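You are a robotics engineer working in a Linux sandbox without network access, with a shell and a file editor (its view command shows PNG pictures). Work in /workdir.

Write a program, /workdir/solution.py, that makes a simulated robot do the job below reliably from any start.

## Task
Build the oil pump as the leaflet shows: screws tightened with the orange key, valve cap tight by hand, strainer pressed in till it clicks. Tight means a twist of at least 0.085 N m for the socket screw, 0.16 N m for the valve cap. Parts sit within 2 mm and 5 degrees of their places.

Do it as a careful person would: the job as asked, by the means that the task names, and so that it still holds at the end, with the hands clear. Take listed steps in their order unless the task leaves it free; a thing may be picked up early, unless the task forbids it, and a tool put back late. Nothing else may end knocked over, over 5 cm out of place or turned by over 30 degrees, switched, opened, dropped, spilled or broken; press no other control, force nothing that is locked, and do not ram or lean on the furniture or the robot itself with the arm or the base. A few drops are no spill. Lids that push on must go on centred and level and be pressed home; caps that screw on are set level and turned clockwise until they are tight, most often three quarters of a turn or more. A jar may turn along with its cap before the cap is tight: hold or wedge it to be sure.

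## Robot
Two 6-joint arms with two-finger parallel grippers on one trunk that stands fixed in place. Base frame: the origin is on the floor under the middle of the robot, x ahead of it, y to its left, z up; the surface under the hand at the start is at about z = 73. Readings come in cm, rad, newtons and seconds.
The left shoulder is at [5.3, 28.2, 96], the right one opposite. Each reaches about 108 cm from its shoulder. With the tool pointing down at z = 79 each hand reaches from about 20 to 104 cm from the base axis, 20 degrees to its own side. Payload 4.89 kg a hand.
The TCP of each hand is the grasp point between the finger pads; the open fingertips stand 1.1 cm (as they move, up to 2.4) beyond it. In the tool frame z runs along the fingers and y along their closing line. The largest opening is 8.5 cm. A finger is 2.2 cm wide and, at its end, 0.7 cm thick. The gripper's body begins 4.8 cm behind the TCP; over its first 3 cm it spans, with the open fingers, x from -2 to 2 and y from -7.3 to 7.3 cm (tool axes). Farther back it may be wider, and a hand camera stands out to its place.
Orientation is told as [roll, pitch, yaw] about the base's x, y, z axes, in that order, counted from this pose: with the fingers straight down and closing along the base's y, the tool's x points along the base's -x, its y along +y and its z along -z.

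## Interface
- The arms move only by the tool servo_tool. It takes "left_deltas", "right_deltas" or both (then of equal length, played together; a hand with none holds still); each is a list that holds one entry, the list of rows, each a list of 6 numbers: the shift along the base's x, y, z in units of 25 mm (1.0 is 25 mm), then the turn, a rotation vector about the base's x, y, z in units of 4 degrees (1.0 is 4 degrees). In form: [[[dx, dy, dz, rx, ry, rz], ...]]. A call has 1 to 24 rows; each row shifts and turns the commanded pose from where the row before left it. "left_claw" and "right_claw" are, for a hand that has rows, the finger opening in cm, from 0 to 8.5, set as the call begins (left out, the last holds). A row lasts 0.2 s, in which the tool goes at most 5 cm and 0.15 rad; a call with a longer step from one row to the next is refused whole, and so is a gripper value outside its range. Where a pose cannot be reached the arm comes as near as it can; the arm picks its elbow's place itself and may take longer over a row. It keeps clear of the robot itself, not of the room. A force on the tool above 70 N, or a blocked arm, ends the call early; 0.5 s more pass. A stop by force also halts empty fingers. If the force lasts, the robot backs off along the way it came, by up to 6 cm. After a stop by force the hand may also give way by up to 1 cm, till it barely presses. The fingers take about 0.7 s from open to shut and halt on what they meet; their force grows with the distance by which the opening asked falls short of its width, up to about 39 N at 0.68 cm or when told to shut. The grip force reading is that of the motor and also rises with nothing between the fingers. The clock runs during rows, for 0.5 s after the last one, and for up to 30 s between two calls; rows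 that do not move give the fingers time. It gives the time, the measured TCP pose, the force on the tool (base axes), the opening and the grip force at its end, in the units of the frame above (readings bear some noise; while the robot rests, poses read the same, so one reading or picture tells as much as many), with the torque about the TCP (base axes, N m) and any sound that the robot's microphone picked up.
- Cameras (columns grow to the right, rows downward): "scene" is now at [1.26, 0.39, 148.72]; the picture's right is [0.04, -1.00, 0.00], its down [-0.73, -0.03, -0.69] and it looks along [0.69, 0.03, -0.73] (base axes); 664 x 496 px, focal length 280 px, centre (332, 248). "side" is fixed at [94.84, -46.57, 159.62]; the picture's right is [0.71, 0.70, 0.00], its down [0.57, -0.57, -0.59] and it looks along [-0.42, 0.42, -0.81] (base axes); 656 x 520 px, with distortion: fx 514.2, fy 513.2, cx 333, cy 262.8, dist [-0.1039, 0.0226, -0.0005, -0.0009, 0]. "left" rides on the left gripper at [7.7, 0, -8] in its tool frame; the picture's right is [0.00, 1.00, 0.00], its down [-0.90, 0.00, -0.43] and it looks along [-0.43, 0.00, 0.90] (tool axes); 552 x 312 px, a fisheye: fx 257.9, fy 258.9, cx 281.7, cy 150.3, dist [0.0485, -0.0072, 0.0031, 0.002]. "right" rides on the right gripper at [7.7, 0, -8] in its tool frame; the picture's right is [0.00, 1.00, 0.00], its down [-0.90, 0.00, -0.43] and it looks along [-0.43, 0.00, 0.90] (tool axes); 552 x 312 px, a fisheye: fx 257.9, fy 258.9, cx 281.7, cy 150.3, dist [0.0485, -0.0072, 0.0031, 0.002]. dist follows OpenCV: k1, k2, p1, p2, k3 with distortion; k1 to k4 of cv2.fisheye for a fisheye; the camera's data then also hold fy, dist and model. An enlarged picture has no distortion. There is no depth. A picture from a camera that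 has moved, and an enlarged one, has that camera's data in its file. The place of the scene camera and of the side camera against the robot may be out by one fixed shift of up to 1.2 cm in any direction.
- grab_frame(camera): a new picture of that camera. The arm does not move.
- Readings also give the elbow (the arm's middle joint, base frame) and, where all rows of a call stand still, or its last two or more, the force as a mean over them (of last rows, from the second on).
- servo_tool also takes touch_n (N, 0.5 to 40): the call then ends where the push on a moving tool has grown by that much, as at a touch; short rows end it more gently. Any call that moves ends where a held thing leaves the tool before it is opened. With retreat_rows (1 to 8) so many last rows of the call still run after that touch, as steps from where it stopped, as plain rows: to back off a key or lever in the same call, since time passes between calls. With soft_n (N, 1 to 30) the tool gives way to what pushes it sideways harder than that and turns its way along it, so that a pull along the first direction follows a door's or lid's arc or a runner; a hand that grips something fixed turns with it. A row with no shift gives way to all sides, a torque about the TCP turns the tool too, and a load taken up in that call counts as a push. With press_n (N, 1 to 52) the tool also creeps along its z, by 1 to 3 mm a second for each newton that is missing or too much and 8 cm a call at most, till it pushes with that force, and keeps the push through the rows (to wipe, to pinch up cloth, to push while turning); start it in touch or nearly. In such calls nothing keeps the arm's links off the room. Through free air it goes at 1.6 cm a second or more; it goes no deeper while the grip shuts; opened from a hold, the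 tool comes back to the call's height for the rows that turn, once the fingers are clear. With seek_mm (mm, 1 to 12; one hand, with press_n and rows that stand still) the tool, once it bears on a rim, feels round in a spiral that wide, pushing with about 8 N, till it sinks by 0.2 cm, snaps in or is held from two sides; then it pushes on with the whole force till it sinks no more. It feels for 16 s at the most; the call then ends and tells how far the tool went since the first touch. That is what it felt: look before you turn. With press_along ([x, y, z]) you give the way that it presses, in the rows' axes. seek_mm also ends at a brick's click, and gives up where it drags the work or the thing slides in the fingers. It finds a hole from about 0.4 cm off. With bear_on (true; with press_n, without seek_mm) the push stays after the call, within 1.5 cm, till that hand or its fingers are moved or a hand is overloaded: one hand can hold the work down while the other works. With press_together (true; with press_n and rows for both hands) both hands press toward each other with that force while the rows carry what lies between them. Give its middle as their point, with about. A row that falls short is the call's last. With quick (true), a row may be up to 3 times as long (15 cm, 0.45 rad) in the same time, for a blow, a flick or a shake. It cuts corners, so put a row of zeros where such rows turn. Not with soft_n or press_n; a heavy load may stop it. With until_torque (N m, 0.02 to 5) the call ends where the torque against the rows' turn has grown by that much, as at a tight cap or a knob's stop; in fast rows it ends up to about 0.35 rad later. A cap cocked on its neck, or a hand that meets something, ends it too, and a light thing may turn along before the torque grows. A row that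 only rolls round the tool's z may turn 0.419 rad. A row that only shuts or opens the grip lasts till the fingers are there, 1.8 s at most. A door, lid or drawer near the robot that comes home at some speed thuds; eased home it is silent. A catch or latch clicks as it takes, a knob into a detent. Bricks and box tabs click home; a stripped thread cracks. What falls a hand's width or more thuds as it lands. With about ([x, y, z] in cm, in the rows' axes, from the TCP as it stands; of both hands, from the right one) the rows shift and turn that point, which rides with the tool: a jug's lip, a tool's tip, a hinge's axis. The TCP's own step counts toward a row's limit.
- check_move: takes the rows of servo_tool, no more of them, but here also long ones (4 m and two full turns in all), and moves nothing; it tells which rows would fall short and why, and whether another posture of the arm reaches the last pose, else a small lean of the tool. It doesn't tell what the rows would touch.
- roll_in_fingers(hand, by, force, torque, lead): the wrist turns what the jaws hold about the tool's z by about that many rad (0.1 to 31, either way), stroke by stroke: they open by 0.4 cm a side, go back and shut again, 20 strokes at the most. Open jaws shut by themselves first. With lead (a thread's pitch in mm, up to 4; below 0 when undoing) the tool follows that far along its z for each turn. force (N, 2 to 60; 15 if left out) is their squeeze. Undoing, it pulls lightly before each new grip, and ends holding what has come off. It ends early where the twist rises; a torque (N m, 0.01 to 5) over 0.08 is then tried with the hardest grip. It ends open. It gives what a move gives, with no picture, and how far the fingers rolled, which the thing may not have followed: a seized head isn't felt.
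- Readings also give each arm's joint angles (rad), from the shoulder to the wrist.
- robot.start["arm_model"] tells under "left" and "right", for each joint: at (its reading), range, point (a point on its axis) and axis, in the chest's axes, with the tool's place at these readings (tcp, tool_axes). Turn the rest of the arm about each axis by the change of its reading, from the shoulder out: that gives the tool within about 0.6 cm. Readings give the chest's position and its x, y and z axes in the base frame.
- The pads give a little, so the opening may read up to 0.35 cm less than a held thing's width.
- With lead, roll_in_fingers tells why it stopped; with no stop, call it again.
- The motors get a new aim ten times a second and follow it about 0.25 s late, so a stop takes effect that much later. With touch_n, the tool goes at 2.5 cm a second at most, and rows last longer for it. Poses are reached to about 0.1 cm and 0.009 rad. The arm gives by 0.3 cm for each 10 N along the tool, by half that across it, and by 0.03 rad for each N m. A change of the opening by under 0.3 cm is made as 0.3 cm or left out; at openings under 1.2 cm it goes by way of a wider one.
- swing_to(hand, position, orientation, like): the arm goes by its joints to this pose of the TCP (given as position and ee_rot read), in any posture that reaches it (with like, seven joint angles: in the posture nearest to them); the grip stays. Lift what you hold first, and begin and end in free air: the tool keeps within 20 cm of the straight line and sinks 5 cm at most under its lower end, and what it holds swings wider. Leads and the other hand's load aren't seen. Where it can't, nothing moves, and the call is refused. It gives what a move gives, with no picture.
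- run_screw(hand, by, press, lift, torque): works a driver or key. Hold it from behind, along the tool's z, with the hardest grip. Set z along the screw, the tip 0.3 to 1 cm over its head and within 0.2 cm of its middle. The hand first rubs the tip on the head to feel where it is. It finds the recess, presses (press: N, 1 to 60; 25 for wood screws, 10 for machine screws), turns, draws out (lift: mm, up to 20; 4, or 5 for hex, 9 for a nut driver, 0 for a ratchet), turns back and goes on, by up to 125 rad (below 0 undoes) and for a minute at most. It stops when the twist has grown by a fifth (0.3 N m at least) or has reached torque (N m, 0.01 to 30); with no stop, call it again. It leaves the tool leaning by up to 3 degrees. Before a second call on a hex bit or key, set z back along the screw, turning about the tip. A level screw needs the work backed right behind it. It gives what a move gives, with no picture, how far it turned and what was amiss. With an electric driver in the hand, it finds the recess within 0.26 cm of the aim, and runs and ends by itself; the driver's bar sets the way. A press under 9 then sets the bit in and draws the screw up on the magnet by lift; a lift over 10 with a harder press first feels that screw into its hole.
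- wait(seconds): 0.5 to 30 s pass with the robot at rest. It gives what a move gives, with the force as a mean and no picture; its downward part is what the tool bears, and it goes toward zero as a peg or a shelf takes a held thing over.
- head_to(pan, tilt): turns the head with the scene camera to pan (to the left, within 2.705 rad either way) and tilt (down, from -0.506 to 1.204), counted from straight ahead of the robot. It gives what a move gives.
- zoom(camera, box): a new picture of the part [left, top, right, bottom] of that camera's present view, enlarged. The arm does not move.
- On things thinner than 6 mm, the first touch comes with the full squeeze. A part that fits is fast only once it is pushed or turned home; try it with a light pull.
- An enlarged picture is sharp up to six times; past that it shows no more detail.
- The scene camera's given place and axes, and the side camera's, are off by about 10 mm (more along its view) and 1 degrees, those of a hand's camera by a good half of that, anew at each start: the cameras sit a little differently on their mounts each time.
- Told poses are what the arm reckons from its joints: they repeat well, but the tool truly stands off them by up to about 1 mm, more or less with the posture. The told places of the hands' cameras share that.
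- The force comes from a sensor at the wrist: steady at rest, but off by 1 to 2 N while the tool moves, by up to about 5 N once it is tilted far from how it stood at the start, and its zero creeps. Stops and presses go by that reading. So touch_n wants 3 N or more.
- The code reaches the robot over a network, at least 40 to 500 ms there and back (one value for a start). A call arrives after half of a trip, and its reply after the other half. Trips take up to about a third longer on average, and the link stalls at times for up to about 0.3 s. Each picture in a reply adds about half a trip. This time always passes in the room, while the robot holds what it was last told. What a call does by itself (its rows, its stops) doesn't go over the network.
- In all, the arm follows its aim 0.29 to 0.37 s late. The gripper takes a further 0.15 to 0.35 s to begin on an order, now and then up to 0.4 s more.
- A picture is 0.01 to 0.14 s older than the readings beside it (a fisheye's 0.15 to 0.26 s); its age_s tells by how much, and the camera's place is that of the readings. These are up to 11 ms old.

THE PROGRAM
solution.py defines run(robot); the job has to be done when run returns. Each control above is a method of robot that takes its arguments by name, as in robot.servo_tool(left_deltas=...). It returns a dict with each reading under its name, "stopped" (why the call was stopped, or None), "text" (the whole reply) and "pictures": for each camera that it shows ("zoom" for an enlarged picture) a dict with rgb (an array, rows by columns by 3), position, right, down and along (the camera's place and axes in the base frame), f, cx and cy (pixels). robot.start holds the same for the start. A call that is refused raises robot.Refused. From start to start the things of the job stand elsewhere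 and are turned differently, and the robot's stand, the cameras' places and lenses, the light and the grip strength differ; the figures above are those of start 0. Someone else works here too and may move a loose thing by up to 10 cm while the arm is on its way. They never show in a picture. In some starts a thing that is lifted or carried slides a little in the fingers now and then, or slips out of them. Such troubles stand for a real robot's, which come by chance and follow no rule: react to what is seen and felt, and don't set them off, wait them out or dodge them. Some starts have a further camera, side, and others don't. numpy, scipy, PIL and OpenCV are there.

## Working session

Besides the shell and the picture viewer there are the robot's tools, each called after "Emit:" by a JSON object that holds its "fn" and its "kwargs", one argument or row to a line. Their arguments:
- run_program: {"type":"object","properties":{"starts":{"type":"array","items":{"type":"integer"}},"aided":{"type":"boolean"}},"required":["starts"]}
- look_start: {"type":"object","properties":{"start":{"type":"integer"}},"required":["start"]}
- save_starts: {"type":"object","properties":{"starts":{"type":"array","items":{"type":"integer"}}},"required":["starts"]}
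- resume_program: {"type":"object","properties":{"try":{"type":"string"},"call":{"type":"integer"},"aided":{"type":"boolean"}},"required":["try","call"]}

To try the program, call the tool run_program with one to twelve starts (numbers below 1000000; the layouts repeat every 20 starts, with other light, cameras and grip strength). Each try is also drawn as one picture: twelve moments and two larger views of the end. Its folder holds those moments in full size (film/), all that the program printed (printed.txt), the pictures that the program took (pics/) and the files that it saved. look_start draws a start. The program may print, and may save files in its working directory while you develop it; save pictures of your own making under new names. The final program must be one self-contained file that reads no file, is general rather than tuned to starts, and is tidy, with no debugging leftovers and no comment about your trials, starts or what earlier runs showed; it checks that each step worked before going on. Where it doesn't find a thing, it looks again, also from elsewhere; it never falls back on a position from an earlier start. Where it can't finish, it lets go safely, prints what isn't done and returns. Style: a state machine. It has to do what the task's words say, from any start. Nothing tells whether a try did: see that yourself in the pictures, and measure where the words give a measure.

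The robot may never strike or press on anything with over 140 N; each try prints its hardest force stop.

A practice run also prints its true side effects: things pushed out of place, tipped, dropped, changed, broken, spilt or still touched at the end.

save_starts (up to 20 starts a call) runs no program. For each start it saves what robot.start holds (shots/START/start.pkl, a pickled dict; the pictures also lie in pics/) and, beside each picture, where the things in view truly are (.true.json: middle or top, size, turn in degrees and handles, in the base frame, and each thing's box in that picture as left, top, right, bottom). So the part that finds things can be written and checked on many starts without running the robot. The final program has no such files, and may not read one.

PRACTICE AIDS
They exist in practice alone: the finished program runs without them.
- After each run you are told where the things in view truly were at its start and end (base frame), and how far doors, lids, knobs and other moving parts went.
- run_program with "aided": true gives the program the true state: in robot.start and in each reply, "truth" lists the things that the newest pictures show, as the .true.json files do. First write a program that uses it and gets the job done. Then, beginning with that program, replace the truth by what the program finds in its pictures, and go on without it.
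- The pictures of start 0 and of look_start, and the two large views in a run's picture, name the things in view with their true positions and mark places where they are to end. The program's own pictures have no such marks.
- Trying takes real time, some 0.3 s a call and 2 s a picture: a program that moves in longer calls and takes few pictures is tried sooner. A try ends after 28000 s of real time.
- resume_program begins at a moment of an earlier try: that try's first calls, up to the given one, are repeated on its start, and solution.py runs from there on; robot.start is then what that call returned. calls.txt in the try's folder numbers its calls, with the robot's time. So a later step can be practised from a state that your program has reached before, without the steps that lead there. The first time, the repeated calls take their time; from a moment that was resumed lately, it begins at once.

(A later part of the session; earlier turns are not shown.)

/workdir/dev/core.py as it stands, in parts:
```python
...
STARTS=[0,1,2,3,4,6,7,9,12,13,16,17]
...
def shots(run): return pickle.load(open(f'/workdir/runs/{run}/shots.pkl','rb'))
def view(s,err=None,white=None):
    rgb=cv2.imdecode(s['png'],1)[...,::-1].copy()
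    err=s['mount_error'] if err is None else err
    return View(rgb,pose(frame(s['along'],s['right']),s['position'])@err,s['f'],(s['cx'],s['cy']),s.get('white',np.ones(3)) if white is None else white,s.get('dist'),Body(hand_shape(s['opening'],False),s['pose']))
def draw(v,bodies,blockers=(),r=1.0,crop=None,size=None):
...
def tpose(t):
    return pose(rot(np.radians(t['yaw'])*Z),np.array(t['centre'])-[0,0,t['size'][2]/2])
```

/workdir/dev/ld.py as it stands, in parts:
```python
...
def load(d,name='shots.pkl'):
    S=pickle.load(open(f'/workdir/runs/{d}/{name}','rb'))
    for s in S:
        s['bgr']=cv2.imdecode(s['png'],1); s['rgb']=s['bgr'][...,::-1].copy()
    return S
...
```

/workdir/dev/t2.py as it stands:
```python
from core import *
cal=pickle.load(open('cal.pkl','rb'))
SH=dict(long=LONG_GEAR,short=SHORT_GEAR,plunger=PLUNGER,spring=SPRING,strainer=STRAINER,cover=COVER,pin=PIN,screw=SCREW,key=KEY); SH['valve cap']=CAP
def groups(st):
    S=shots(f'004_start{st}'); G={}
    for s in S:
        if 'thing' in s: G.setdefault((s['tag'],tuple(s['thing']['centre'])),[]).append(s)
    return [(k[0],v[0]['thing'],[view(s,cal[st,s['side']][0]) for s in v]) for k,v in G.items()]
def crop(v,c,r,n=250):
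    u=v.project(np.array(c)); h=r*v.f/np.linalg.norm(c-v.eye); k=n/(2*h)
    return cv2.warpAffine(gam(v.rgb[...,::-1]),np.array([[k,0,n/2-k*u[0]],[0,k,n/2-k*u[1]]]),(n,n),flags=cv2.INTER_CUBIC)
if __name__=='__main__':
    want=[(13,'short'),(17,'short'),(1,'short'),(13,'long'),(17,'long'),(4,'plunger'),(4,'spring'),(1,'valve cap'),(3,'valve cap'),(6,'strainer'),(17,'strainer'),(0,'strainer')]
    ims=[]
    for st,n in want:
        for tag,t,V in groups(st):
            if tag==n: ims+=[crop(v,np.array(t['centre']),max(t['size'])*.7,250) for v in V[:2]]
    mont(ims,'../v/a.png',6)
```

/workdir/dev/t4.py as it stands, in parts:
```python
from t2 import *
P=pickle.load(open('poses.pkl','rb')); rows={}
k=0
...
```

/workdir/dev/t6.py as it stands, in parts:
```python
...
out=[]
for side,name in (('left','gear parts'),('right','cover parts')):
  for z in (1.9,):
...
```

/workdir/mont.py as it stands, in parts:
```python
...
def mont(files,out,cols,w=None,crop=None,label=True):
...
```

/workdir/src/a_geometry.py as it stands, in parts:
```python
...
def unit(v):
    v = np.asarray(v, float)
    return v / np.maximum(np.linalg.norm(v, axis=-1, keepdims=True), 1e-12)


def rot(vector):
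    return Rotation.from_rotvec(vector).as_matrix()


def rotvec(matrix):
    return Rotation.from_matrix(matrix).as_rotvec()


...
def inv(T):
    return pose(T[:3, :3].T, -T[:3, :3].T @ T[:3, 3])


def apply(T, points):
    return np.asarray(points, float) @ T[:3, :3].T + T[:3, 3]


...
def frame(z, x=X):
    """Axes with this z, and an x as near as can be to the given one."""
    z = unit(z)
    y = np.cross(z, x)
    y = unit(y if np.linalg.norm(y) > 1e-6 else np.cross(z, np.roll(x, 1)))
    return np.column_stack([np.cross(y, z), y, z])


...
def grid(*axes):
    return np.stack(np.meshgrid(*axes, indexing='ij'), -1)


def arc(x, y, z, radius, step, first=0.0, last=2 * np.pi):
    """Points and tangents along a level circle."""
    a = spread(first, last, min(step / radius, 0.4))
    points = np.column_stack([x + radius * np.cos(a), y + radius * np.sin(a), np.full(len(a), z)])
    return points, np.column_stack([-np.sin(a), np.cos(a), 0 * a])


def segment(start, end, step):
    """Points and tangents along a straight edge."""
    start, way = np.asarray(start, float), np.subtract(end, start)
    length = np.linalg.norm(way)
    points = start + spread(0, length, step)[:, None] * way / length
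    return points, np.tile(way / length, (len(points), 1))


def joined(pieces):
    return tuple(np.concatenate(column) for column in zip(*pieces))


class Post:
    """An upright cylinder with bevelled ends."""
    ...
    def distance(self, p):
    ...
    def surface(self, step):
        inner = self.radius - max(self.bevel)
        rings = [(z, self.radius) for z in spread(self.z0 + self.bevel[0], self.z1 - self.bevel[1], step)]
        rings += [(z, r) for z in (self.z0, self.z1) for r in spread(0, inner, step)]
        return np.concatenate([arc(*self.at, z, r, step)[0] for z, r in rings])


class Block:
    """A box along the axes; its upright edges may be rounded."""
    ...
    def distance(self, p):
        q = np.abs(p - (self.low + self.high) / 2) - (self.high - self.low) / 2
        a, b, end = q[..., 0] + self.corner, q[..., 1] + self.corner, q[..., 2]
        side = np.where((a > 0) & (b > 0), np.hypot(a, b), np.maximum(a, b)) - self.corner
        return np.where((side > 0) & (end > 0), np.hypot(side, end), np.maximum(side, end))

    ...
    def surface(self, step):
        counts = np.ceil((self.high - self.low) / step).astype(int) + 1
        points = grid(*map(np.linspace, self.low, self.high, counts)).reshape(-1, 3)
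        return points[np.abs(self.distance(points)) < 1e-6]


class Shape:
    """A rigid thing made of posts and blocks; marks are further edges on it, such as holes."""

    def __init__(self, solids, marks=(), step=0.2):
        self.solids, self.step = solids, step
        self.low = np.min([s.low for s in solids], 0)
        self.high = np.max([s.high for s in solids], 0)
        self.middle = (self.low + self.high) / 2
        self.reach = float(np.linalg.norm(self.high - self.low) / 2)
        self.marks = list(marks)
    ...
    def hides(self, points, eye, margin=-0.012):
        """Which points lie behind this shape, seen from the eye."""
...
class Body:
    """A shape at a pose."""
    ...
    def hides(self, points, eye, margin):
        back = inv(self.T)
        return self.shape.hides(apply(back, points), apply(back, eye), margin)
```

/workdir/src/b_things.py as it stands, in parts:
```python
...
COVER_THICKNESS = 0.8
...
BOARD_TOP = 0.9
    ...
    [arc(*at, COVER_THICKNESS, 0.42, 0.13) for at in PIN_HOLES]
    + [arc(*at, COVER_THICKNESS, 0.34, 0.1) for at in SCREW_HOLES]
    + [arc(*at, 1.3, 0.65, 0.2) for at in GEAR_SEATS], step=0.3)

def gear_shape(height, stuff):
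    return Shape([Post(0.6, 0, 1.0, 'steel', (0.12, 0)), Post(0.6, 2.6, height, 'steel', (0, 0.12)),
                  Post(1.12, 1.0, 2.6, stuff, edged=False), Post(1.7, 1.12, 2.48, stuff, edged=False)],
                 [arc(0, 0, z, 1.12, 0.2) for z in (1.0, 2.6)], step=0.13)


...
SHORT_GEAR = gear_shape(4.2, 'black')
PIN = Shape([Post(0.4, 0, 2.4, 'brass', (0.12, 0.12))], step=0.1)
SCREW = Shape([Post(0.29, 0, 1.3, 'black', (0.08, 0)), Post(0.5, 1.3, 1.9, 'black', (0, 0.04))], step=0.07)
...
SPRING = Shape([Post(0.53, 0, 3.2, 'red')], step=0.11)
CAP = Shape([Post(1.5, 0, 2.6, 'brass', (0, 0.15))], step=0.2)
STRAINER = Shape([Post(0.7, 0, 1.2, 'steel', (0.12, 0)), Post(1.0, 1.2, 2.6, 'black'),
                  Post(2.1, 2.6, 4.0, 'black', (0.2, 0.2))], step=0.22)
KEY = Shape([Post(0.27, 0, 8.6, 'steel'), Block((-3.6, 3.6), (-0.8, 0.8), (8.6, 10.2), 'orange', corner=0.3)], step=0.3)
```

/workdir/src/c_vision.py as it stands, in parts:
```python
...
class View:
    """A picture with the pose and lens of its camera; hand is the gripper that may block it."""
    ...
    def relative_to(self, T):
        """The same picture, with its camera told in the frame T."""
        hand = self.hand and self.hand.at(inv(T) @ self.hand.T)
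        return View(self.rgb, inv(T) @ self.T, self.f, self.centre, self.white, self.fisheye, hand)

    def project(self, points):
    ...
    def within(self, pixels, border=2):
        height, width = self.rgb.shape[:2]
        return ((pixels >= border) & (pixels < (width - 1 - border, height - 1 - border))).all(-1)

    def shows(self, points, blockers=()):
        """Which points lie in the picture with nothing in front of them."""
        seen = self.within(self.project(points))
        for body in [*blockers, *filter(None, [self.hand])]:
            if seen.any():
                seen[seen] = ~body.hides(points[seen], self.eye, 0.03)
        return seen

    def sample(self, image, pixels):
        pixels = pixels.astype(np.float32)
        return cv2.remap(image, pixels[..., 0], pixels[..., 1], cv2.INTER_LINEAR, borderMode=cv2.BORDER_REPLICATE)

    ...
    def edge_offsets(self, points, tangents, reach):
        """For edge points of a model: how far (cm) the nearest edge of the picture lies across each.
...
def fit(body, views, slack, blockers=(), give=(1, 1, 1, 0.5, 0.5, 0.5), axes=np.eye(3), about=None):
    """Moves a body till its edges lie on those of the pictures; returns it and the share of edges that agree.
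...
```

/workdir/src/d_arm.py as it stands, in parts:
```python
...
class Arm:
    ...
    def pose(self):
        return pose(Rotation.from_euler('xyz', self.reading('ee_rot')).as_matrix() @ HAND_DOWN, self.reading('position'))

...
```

View /workdir/v/a.png

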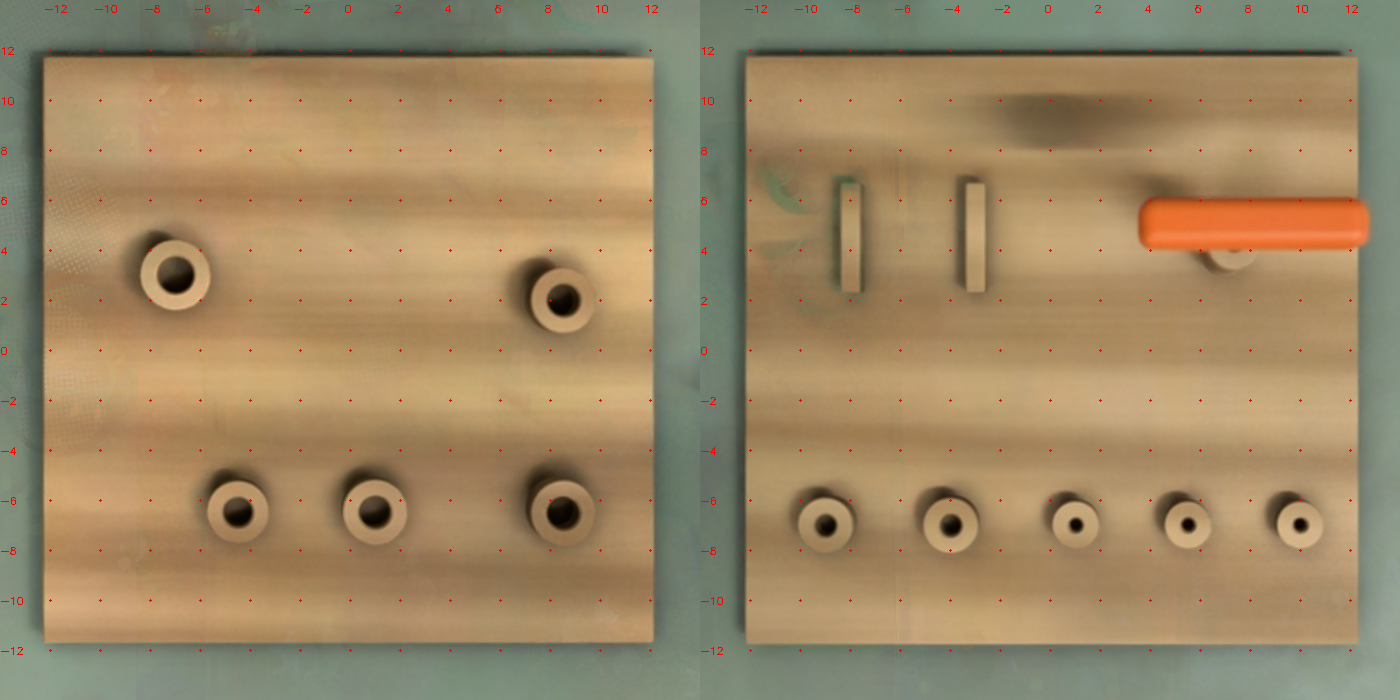

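```bash
cd /workdir/dev; cat > t7.py <<'E'
from t2 import *
FX={'left':[((-7,3),1.4),((8.5,2),1.3),((-4.5,-6.5),1.25),((1,-6.5),1.3),((8.5,-6.5),1.3)],'right':[((-9,-7),1.1),((-4,-7),1.1),((1,-7),.95),((5.5,-7),.95),((10,-7),.95),((7,4),1.0)]}
for side,name in (('left','gear parts'),('right','cover parts')):
    VV=[]
    for st in STARTS[:8]:
        S=shots(f'004_start{st}'); tr=[t for s in S if s['truth'] for t in s['truth'] if name in t['name']][0]
        V=[view(s,cal[st,side][0]) for s in S if (s['tag']=='survey' or 'thing' in s) and s['side']==side and s.get('dist') is None]
        T=tpose(tr); T[2,3]=73
        b,a=fit(Body(Shape([Block((-12.5,12.5),(-12,12),(0,.9))],step=.5),T),V,.4,give=(1,1,.1,1e-4,1e-4,.1))
        for v in V:
            w=v.relative_to(b.T); w.hand=None; VV.append(w)
    def score(p,t):
        r=[]
        for v in VV:
            if v.within(v.project(p)).all():
                o,w,_=v.edge_offsets(p,t,.1); r.append(np.mean(w*np.exp(-(o/.04)**2)))
        return np.mean(r)
    for at,r in FX[side]:
        zs=np.arange(1.3,2.2,.1) if at!=(7,4) else np.arange(4.6,5.3,.1)
        z=max(zs,key=lambda z:score(*arc(*at,z,r,.3)))
        r=max(r+np.arange(-.1,.11,.025),key=lambda r:score(*arc(*at,z,r,.3)))
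        h=max(np.arange(.25,.85,.025),key=lambda r:score(*arc(*at,z,r,.3)))
        print(side,at,'z %.2f r %.3f hole %.3f %.2f'%(z,r,h,score(*arc(*at,z,r,.3))))
    if side=='right':
        for z in np.arange(1.3,2.2,.1): print('rib %.1f %.2f'%(z,score(*joined([segment((x,2.3,z),(x,6.7,z),.4) for x in(-3.4,-2.6)]+[segment((-3.4,y,z),(-2.6,y,z),.1) for y in(2.3,6.7)]))),end='; ')
P=pickle.load(open('poses.pkl','rb')); k=0; VV=[]
for st in STARTS:
    for tag,t,V in groups(st):
        T=P[k][3]; k+=1
        if tag=='cover':
            b,a=fit(Body(Shape([Block((-4.6,4.6),(-2.8,2.8),(0,.8),edged=False),Block((-4.6,4.6),(-2.8,2.8),(.799,.8),corner=1)],COVER.marks[:5]),T),V,.1)
            for v in V: w=v.relative_to(b.T); w.hand=None; VV.append(w)
print()
for z in np.arange(1.2,1.55,.05): print('boss %.2f %.2f %.2f'%(z,score(*joined([arc(*at,z,1.05,.2) for at in GEAR_SEATS])),score(*joined([arc(*at,z,.63,.2) for at in GEAR_SEATS]))),end='; ')
print()
for z in np.arange(-.2,.3,.05): print('bottom %.2f %.2f'%(z,score(*joined([segment((-3.6,y,z),(3.6,y,z),.3) for y in(-2.8,2.8)]+[segment((x,-1.8,z),(x,1.8,z),.3) for x in(-4.6,4.6)]))),end='; ')
print()
for H,z in ((PIN_HOLES,.8),(SCREW_HOLES,.8),(GEAR_SEATS,1.4)): print(max(np.arange(.28,.75,.01),key=lambda r:score(*joined([arc(*at,z,r,.1) for at in H]))))
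E
python3 t7.py 2>/dev/null
```

```text
left (-7, 3) z 1.90 r 1.400 hole 0.725 0.48
left (8.5, 2) z 2.00 r 1.300 hole 0.650 0.37
left (-4.5, -6.5) z 1.70 r 1.225 hole 0.600 0.54
left (1, -6.5) z 1.70 r 1.275 hole 0.625 0.56
left (8.5, -6.5) z 1.90 r 1.275 hole 0.650 0.52
right (-9, -7) z 1.70 r 1.075 hole 0.425 0.50
right (-4, -7) z 1.80 r 1.075 hole 0.425 0.52
right (1, -7) z 1.80 r 0.900 hole 0.250 0.48
right (5.5, -7) z 1.70 r 0.925 hole 0.250 0.50
right (10, -7) z 1.60 r 0.900 hole 0.250 0.48
right (7, 4) z 4.90 r 1.000 hole 0.375 0.30
rib 1.3 0.19; rib 1.4 0.21; rib 1.5 0.26; rib 1.6 0.31; rib 1.7 0.33; rib 1.8 0.30; rib 1.9 0.26; rib 2.0 0.23; rib 2.1 0.19; 
boss 1.20 0.41 0.52; boss 1.25 0.42 0.62; boss 1.30 0.44 0.59; boss 1.35 0.43 0.45; boss 1.40 0.36 0.36; boss 1.45 0.30 0.31; boss 1.50 0.27 0.26; boss 1.55 0.25 0.23; 
bottom -0.20 0.12; bottom -0.15 0.15; bottom -0.10 0.19; bottom -0.05 0.24; bottom -0.00 0.26; bottom 0.05 0.23; bottom 0.10 0.19; bottom 0.15 0.15; bottom 0.20 0.13; bottom 0.25 0.13; 
0.42000000000000015
0.32000000000000006
0.6600000000000004
```

```bash
cd /workdir/dev; python3 -c "import matplotlib; print(matplotlib.__version__)"; cat > t8.py <<'E'
from t2 import *
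P=pickle.load(open('poses.pkl','rb')); k=0; D={}; W={}
def add(name,v,pts,w,st,side):
    if len(pts)==0: return
    c=v.sample(cv2.GaussianBlur(v.rgb.astype(np.float32),(0,0),1.),v.project(pts)[None])[0]
    D.setdefault(name,[]).append(np.column_stack([(c+3)/w,np.full(len(c),st)]))
rng=np.random.default_rng(0)
for st in STARTS:
    S=shots(f'004_start{st}'); key=np.array([t for s in S if s['truth'] for t in s['truth'] if 'key' in t['name']][0]['centre']); o=key-[75,-29,79]
    for side in('left','right'):
        s=[s for s in S if s['tag']=='overview' and s['side']==side][0]; v=view(s,cal[st,side][0])
        pts=grid(np.arange(35,50.),np.arange(-35,45.),[73.]).reshape(-1,3)+o; pts=pts[v.shows(pts)]
        W[st,side]=w=np.median(v.sample(v.rgb,v.project(pts)[None])[0],0)+3.
        print(st,side,w,end=' |')
        for s in S:
            if s['side']!=side or s.get('dist') is not None or s['tag'] not in('survey','calib'): continue
            v=view(s,cal[st,side][0])
            pts=np.column_stack([rng.uniform(45,56,300),rng.uniform(-35,45,300),np.full(300,73)])+o; pts=pts[np.abs(pts[:,1]-o[1]-3)>14]; add('mat',v,pts[v.shows(pts)],w,st,side)
            for c in((71,29),(71,-22)):
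                pts=np.column_stack([rng.uniform(-9,9,(60,2))+c,np.full(60,73.9)])+o; add('wood',v,pts[v.shows(pts)],w,st,side)
            b=Body(PUMP,cal[st,side][1]); p,stuff=PUMP.surface(1.5); p=apply(b.T,p); ok=v.shows(p)&~b.hides(p,v.eye,-.02)
            add('blue',v,p[ok&(stuff=='blue')&(b.shape.distance(apply(inv(b.T),p)*[1.15,1.15,1]-[0,0,.2])<0)],w,st,side)
            add('pump',v,p[ok&(stuff=='steel')&(p[:,2]>77.4)],w,st,side)
    for tag,t,V in groups(st):
        b=Body(SH[tag],P[k][3]); k+=1; side='left' if tag in('long','short','plunger','spring','valve cap','strainer') else 'right'
        p,stuff=b.shape.surface(b.shape.reach/7); p=apply(b.T,p)
        for v in V:
            e=unit(v.eye-b.middle); n=frame(e)
            ok=v.shows(p)&~b.hides(p,v.eye,-.02)
            for d in (n[:,0],-n[:,0],n[:,1],-n[:,1]): ok&=b.hides(p+.12*d-12*unit(v.eye-p),v.eye,0)
            for s in set(stuff): add(s+':'+tag,v,p[ok&(stuff==s)],W[st,side],st,side)
D={k:np.concatenate(v) for k,v in D.items()}; pickle.dump((D,W),open('col.pkl','wb'))
print()
ims=[]
for k,a in sorted(D.items()):
    f=np.column_stack([np.log(a[:,0]/a[:,1]),np.log(a[:,2]/a[:,1]),np.log(a[:,1])])
    print('%-18s'%k,len(a),*[np.percentile(f[:,i],[5,25,50,75,95]).round(2) for i in range(3)])
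E
python3 t8.py
```

```text
0 left [146.  153.  137.5] |0 right [130.  137.5 119. ] |1 left [181. 191. 164.] |1 right [154. 171. 145.] |2 left [121.5 144.  139.5] |2 right [ 93.5 112.  105. ] |3 left [154.  157.  131.5] |3 right [139. 158. 136.] |4 left [ 95. 110.  99.] |4 right [102. 117. 104.] |6 left [151.5 171.  163. ] |6 right [101.  120.5 110. ] |7 left [170. 190. 180.] |7 right [128. 147. 136.] |9 left [152. 157. 143.] |9 right [ 92. 101.  87.] |12 left [140.  159.  146.5] |12 right [122. 141. 126.] |13 left [116. 126. 113.] |13 right [110. 127. 108.] |16 left [144. 160. 144.] |16 right [ 98. 114. 105.] |17 left [159. 170. 149.] |17 right [ 95. 105.  90.] |
black:screw        8517 [-0.01  0.05  0.08  0.16  0.29] [-0.1   0.12  0.22  0.26  0.33] [-1.96 -1.44 -1.17 -0.86 -0.22]
black:short        1819 [-0.1   0.    0.04  0.09  0.3 ] [-0.24 -0.01  0.11  0.19  0.24] [-2.12 -1.68 -1.43 -1.11 -0.55]
black:strainer     2836 [0.05 0.09 0.1  0.11 0.19] [-0.05  0.05  0.07  0.09  0.11] [-1.68 -1.28 -0.89 -0.35 -0.05]
blue               6600 [-0.14 -0.11 -0.08 -0.04  0.02] [0.12 0.2  0.23 0.26 0.28] [-1.66 -1.14 -0.83 -0.56 -0.27]
brass:pin          4662 [0.24 0.39 0.41 0.54 0.59] [-1.2  -0.97 -0.86 -0.8  -0.67] [-0.63 -0.47 -0.36 -0.23  0.06]
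brass:valve cap    4101 [0.35 0.37 0.39 0.52 0.58] [-1.36 -1.1  -0.96 -0.9  -0.8 ] [-1.24 -0.94 -0.82 -0.67 -0.48]
green:cover        5548 [-0.5  -0.44 -0.41 -0.31  0.23] [-0.44 -0.26 -0.23 -0.21 -0.15] [-2.45 -0.75 -0.27 -0.08  0.11]
mat                3224 [-0.05 -0.03  0.    0.03  0.05] [-0.04 -0.03 -0.    0.02  0.03] [-0.5  -0.34 -0.11  0.16  0.36]
orange:key         722 [0.59 0.81 0.88 0.92 0.94] [-1.05 -0.92 -0.77 -0.5  -0.27] [-0.58 -0.38 -0.23 -0.06  0.14]
pump               19502 [0.03 0.08 0.1  0.12 0.14] [-0.    0.04  0.06  0.08  0.13] [-1.38 -0.81 -0.46 -0.16  0.15]
red:spring         3044 [0.34 1.05 1.21 1.31 1.43] [-0.24 -0.13 -0.06 -0.02  0.03] [-2.03 -1.64 -1.39 -1.16 -0.82]
steel:key          950 [0.28 0.31 0.33 0.37 0.42] [-0.35 -0.28 -0.22 -0.19 -0.17] [-0.6  -0.32 -0.15  0.02  0.27]
steel:long         3682 [-0.02  0.08  0.11  0.14  0.29] [-0.24 -0.05  0.    0.04  0.09] [-1.   -0.72 -0.54 -0.37  0.09]
steel:plunger      3582 [-0.    0.1   0.12  0.23  0.3 ] [-0.28 -0.14 -0.01  0.03  0.07] [-0.95 -0.73 -0.57 -0.4  -0.16]
steel:short        2306 [0.01 0.07 0.11 0.13 0.24] [-0.13 -0.02  0.02  0.06  0.18] [-1.49 -0.96 -0.65 -0.49 -0.25]
steel:strainer     240 [0.07 0.09 0.11 0.12 0.2 ] [-0.13 -0.02  0.04  0.06  0.11] [-1.35 -0.81 -0.5  -0.11  0.3 ]
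wood               5147 [0.26 0.29 0.31 0.33 0.37] [-0.31 -0.26 -0.24 -0.21 -0.17] [-0.8  -0.48 -0.24  0.06  0.3 ]Traceback (most recent call last):
  File "<string>", line 1, in <module>
    import matplotlib; print(matplotlib.__version__)
    ^^^^^^^^^^^^^^^^^
ModuleNotFoundError: No module named 'matplotlib'
```

```bash
cd /workdir/dev; cat > t9.py <<'E'
from t2 import *
LF=Shape([Block((0,.05),(-21,21),(0,29.7))],step=1.)
ims=[]
for st in STARTS:
    S=shots(f'004_start{st}'); key=np.array([t for s in S if s['truth'] for t in s['truth'] if 'key' in t['name']][0]['centre']); o=key-[75,-29,79]
    V=[view(s,cal[st,s['side']][0]) for s in S if s['tag'] in('survey','overview')]
    b,a=max((fit(Body(LF,pose(rot(l*Y),o+[85.5,y,73])),V,1.5,give=(2,2,.01,1e-4,.3,.05),about=np.zeros(3)) for y in(7,9,11) for l in(.35,.5)),key=lambda r:r[1])
    print(st,o,'%.2f'%a,b.T[:3,3]-o,np.degrees(rotvec(b.T[:3,:3])))
    if st in(0,6):
        ims+=[draw(V[i],[b]) for i in (2,5)]
        p=pickle.load(open(f'../shots/{st}/start.pkl','rb'))['pictures']
        for c in ('scene','side'):
          if c in p:
            q=p[c]; v=View(q['rgb'],pose(frame(q['along'],q['right']),q['position']),q['f'],(q['cx'],q['cy']),1); ims.append(draw(v,[b],crop=1.2,size=312))
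mont(ims,'../v/a.png',4)
E
python3 t9.py 2>/dev/null
```

```text
0 [ 0. -5.  0.] 0.63 [85.75   8.959 73.001] [ 0.085 29.757 -0.376]
1 [0. 0. 0.] 0.21 [87.593  6.621 73.   ] [-0.3    6.049  0.45 ]
2 [ 0.2 -0.2  0. ] 0.64 [87.624 11.367 73.   ] [-0.075 27.538  0.242]
3 [ 2.1 -1.8  0. ] 0.28 [85.318 10.559 73.   ] [-0.116 28.626  0.451]
4 [0. 5. 0.] 0.28 [86.697  9.005 73.   ] [-0.086 27.297  0.339]
6 [-5.  0.  0.] 0.24 [87.643  6.68  73.   ] [ 0.07  21.76  -0.216]
7 [ -9.3 -10.4   0. ] 0.32 [86.72  9.26 73.  ] [-0.012 19.53   0.05 ]
9 [-10.   0.   0.] 0.30 [86.986  6.588 73.   ] [ 0.003 22.771 -0.022]
12 [0. 5. 0.] 0.49 [86.079  5.613 73.001] [ 0.29  26.497 -1.132]
13 [-10. -10.   0.] 0.29 [87.092  9.715 73.001] [ 0.349 28.317 -1.508]
16 [-10.  10.   0.] 0.53 [85.769 11.311 73.001] [-0.304 26.457  1.786]
17 [-10.   5.   0.] 0.22 [87.205  6.078 73.   ] [-0.566 17.473  3.18 ]
```

View /workdir/v/a.png

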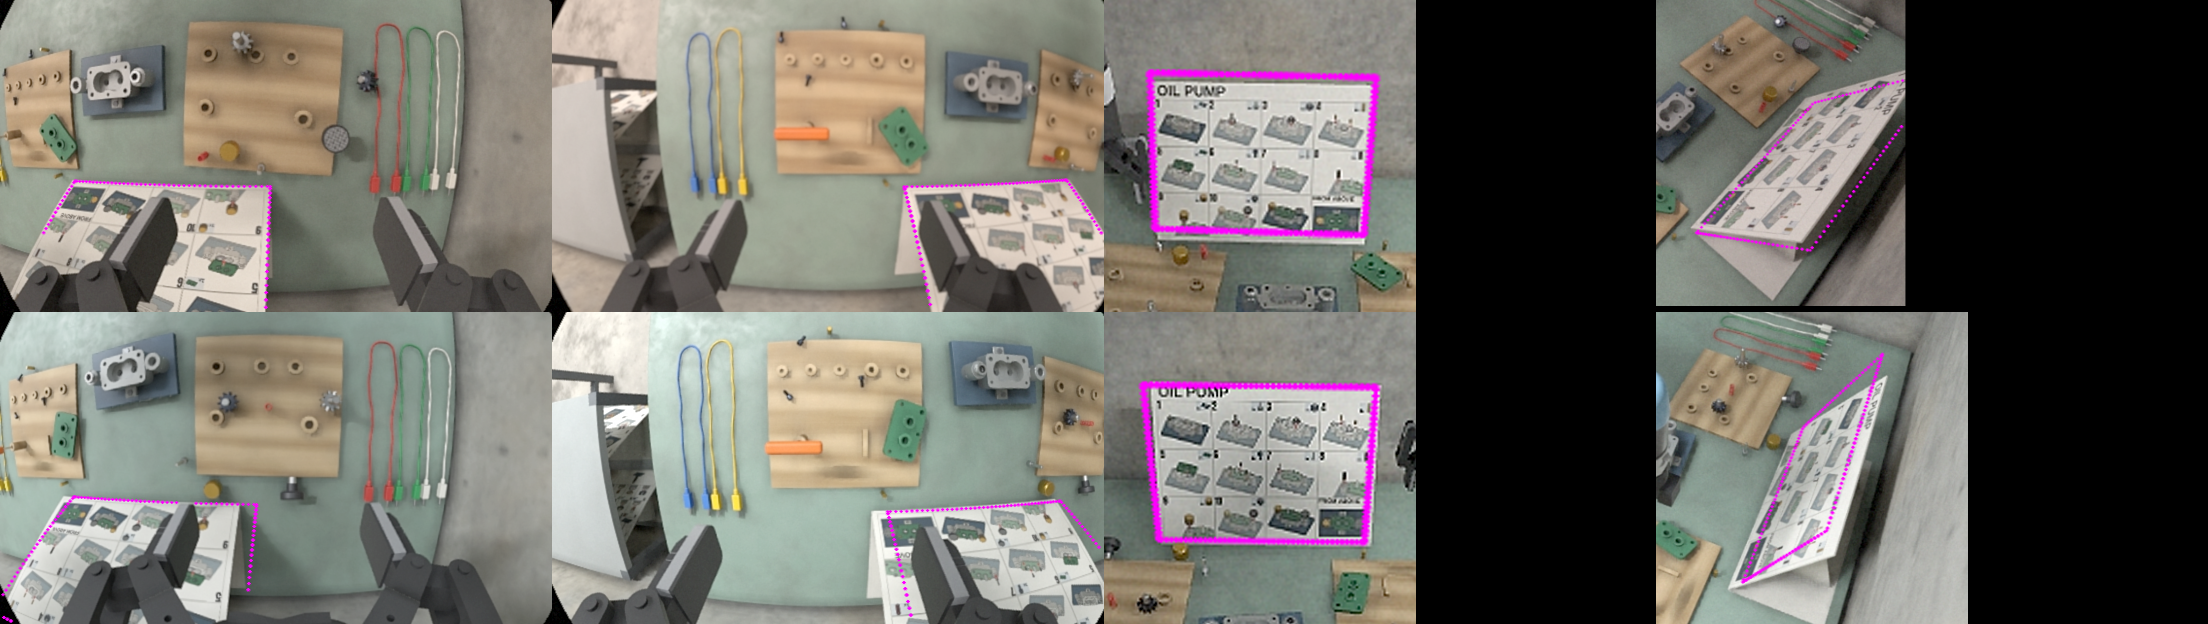

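```bash
cd /workdir; python3 - <<'E'
s=open('src/a_geometry.py').read()
s=s.replace('''class Shape:
    """A rigid thing''','''class Bar(Block):
    """A box with all its edges rounded."""

    def distance(self, p):
        q = np.abs(p - (self.low + self.high) / 2) - (self.high - self.low) / 2 + self.corner
        return np.linalg.norm(np.maximum(q, 0), axis=-1) + np.minimum(q.max(-1), 0) - self.corner

    def edges(self, step):
        return []

    def flanks(self, eye, step):
        core = Block(*zip(self.low + self.corner, self.high - self.corner))
        points, tangents = joined(core.edges(step))
        across = self.corner * unit(np.cross(tangents, points - eye))
        lines = [(points + across, tangents), (points - across, tangents)]
        return [(p[self.distance(p) > -1e-3], t[self.distance(p) > -1e-3]) for p, t in lines]


class Shape:
    """A rigid thing''')
open('src/a_geometry.py','w').write(s)

s=open('src/b_things.py').read()
s=s[:s.index('KEY = ')]+'''KEY = Shape([Post(0.27, 0, 8.6, 'steel'), Bar((-3.6, 3.6), (-0.8, 0.8), (8.6, 10.2), 'orange', corner=0.4)], step=0.2)
KEY_POST = (7.0, 4.0)


def board_shape(rings, others=()):
    return Shape([Block((-12.5, 12.5), (-12, 12), (0, BOARD_TOP), 'wood'), *others]
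                 + [Post(radius, BOARD_TOP, top, 'wood', at=at) for at, radius, top in rings], step=0.5)


GEAR_BOARD = board_shape([((-7, 3), 1.4, 1.9), ((8.5, 2), 1.3, 1.9), ((-4.5, -6.5), 1.25, 1.7),
                          ((1, -6.5), 1.3, 1.7), ((8.5, -6.5), 1.3, 1.9)])
COVER_BOARD = board_shape([((x, -7), 1.08, 1.7) for x in (-9, -4)] + [((x, -7), 0.92, 1.7) for x in (1, 5.5, 10)]
                          + [(KEY_POST, 1.0, 4.9)],
                          [Block((x - 0.4, x + 0.4), (2.3, 6.7), (BOARD_TOP, 1.7), 'wood') for x in (-8, -3)])
LEAFLET_LEAN = np.radians(30)
LEAFLET = Shape([Block((0, 0.6), (-21, 21), (0, 30), 'paper')], step=1.0)
'''
s=s.replace("[arc(*at, COVER_THICKNESS, 0.34, 0.1)","[arc(*at, COVER_THICKNESS, 0.33, 0.1)").replace("arc(*at, 1.3, 0.65, 0.2)","arc(*at, 1.3, 0.63, 0.2)")
s=s.replace('''[arc(0, 0, z, 1.12, 0.2) for z in (1.0, 2.6)]''','''[arc(0, 0, z, 1.14, 0.15) for z in (1.0, 2.6)]''').replace("Post(1.12, 1.0, 2.6","Post(1.14, 1.0, 2.6")
s=s.replace("PIN = Shape([Post(0.4, 0, 2.4, 'brass', (0.12, 0.12))]","PIN = Shape([Post(0.395, 0, 2.4, 'brass', (0.11, 0.11))]")
s=s.replace("CAP = Shape([Post(1.5, 0, 2.6, 'brass', (0, 0.15))], step=0.2)","CAP = Shape([Post(1.5, 0, 2.6, 'brass', (0, 0.15))], [arc(0, 0, 0, 0.95, 0.2)], step=0.2)")
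s=s.replace("Post(2.1, 2.6, 4.0, 'black', (0.2, 0.2))], step=0.22)","Post(2.1, 2.6, 4.0, 'black', (0.2, 0.2))], step=0.18)")
open('src/b_things.py','w').write(s)
E
cd dev; cat > t10.py <<'E'
from t2 import *
# colours of leads, paper, wall, fingers against a mat estimate from its darker half
for st in STARTS:
    S=shots(f'004_start{st}'); key=np.array([t for s in S if s['truth'] for t in s['truth'] if 'key' in t['name']][0]['centre']); o=key-[75,-29,79]
    for side in('left','right'):
        s=[s for s in S if s['tag']=='overview' and s['side']==side][0]; v=view(s,cal[st,side][0])
        pts=grid(np.arange(36,85.),np.arange(-45,50.),[73.]).reshape(-1,3); pts=pts[v.within(v.project(pts))]
        c=np.log(v.sample(cv2.GaussianBlur(v.rgb,(0,0),1),v.project(pts)[None])[0]+3.)
        g=2*c[:,1]-c[:,0]-c[:,2]; m=(c[:,1]>c[:,0])&(c[:,1]>c[:,2])&(g<.5)
        c=c[m]; w=np.median(c[c[:,1]<np.median(c[:,1])],0)
        def hue(v,p):
            p=p[v.shows(p)]; c=np.log(v.sample(v.rgb,v.project(p)[None])[0]+3.)-w; return np.median(np.column_stack([c[:,0]-c[:,1],c[:,2]-c[:,1],c[:,1]]),0).round(2)
        z=view([s for s in S if s['tag']=='calib' and s['side']==side][0],cal[st,side][0])
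        sv=view([s for s in S if s['tag']=='survey' and s['side']==side][0],cal[st,side][0])
        print(st,side[0],'face',hue(z,apply(cal[st,side][1],arc(0,0,4.6,2.5,.3)[0])),'mat',hue(z,apply(cal[st,side][1],arc(0,0,0,10.5,.3)[0])),'paper',hue(sv,grid(np.arange(90,100.),np.arange(-8,24.),[73.]).reshape(-1,3)+o),
          'wall' ,hue(v,grid(np.arange(40,70.),np.arange(69,72.),[73.]).reshape(-1,3)+o) if side=='left' else '',hue(v,grid(np.arange(40,55.),np.arange(60,64.),[73.]).reshape(-1,3)+o) if side=='left' else '')
E
python3 t10.py
```

```text
0 l face [ 0.13  0.08 -0.1 ] mat [-0.    0.   -0.38] paper [0.14 0.06 0.36] wall [ 0.14  0.04 -0.13] [-0.02 -0.    0.11]
0 r face [0.12 0.09 0.25] mat [-0.01  0.    0.09] paper [0.14 0.06 0.43] wall  
1 l face [ 0.12  0.09 -0.06] mat [-0.01 -0.01 -0.45] paper [0.12 0.07 0.3 ] wall [ 0.13  0.03 -0.09] [-0.02  0.01  0.21]
1 r face [0.13 0.1  0.29] mat [0.01 0.01 0.03] paper [0.14 0.07 0.33] wall  
2 l face [0.13 0.07 0.03] mat [ 0.    0.   -0.17] paper [0.15 0.05 0.21] wall [ 0.15  0.05 -0.09] [-0.02 -0.    0.1 ]
2 r face [0.14 0.08 0.43] mat [0.   0.02 0.24] paper [0.15 0.05 0.38] wall  
3 l face [0.13 0.07 0.03] mat [ 0.01  0.   -0.26] paper [0.13 0.06 0.36] wall [ 0.15  0.03 -0.04] [-0.02 -0.    0.02]
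3 r face [0.13 0.1  0.25] mat [0.02 0.02 0.01] paper [0.15 0.07 0.36] wall  
4 l face [0.13 0.08 0.06] mat [ 0.    0.01 -0.17] paper [0.15 0.06 0.38] wall [ 0.15  0.05 -0.16] [-0.02  0.01  0.14]
4 r face [0.13 0.09 0.2 ] mat [-0.    0.02  0.02] paper [0.14 0.07 0.55] wall  
6 l face [ 0.12  0.07 -0.01] mat [-0.02 -0.   -0.22] paper [0.14 0.05 0.44] wall [ 0.13  0.04 -0.03] [-0.03  0.01  0.14]
6 r face [0.12 0.08 0.54] mat [-0.01  0.01  0.42] paper [0.13 0.05 0.62] wall  
7 l face [0.1  0.07 0.06] mat [-0.02  0.01  0.09] paper [0.13 0.07 0.65] wall [ 0.12  0.04 -0.06] [-0.02  0.01  0.23]
7 r face [0.13 0.1  0.33] mat [-0.    0.03  0.2 ] paper [0.15 0.08 0.64] wall  
9 l face [0.12 0.08 0.  ] mat [ 0.    0.01 -0.2 ] paper [0.14 0.06 0.59] wall [ 0.13  0.04 -0.08] [-0.03  0.    0.22]
9 r face [0.14 0.1  0.55] mat [0.01 0.02 0.31] paper [0.15 0.07 0.45] wall  
12 l face [0.13 0.08 0.01] mat [ 0.    0.01 -0.19] paper [0.15 0.05 0.44] wall [ 0.12  0.05 -0.2 ] [-0.02  0.    0.13]
12 r face [0.13 0.09 0.16] mat [-0.01  0.01  0.  ] paper [0.14 0.06 0.39] wall  
13 l face [0.14 0.08 0.  ] mat [-0.    0.01 -0.07] paper [0.15 0.06 0.44] wall [ 0.15  0.03 -0.06] [-0.02  0.01  0.16]
13 r face [0.12 0.08 0.55] mat [-0.    0.01  0.33] paper [0.14 0.06 0.61] wall  
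16 l face [0.11 0.08 0.11] mat [-0.01  0.   -0.21] paper [0.14 0.05 0.35] wall [ 0.13  0.04 -0.08] [-0.02  0.01  0.15]
16 r face [0.12 0.08 0.11] mat [-0.01  0.01 -0.17] paper [0.14 0.05 0.34] wall  
17 l face [0.12 0.07 0.  ] mat [-0.    0.   -0.34] paper [0.14 0.06 0.4 ] wall [ 0.14  0.04 -0.08] [-0.03 -0.01  0.17]
17 r face [0.12 0.09 0.37] mat [-0.    0.02  0.23] paper [0.14 0.07 0.39] wall  
```

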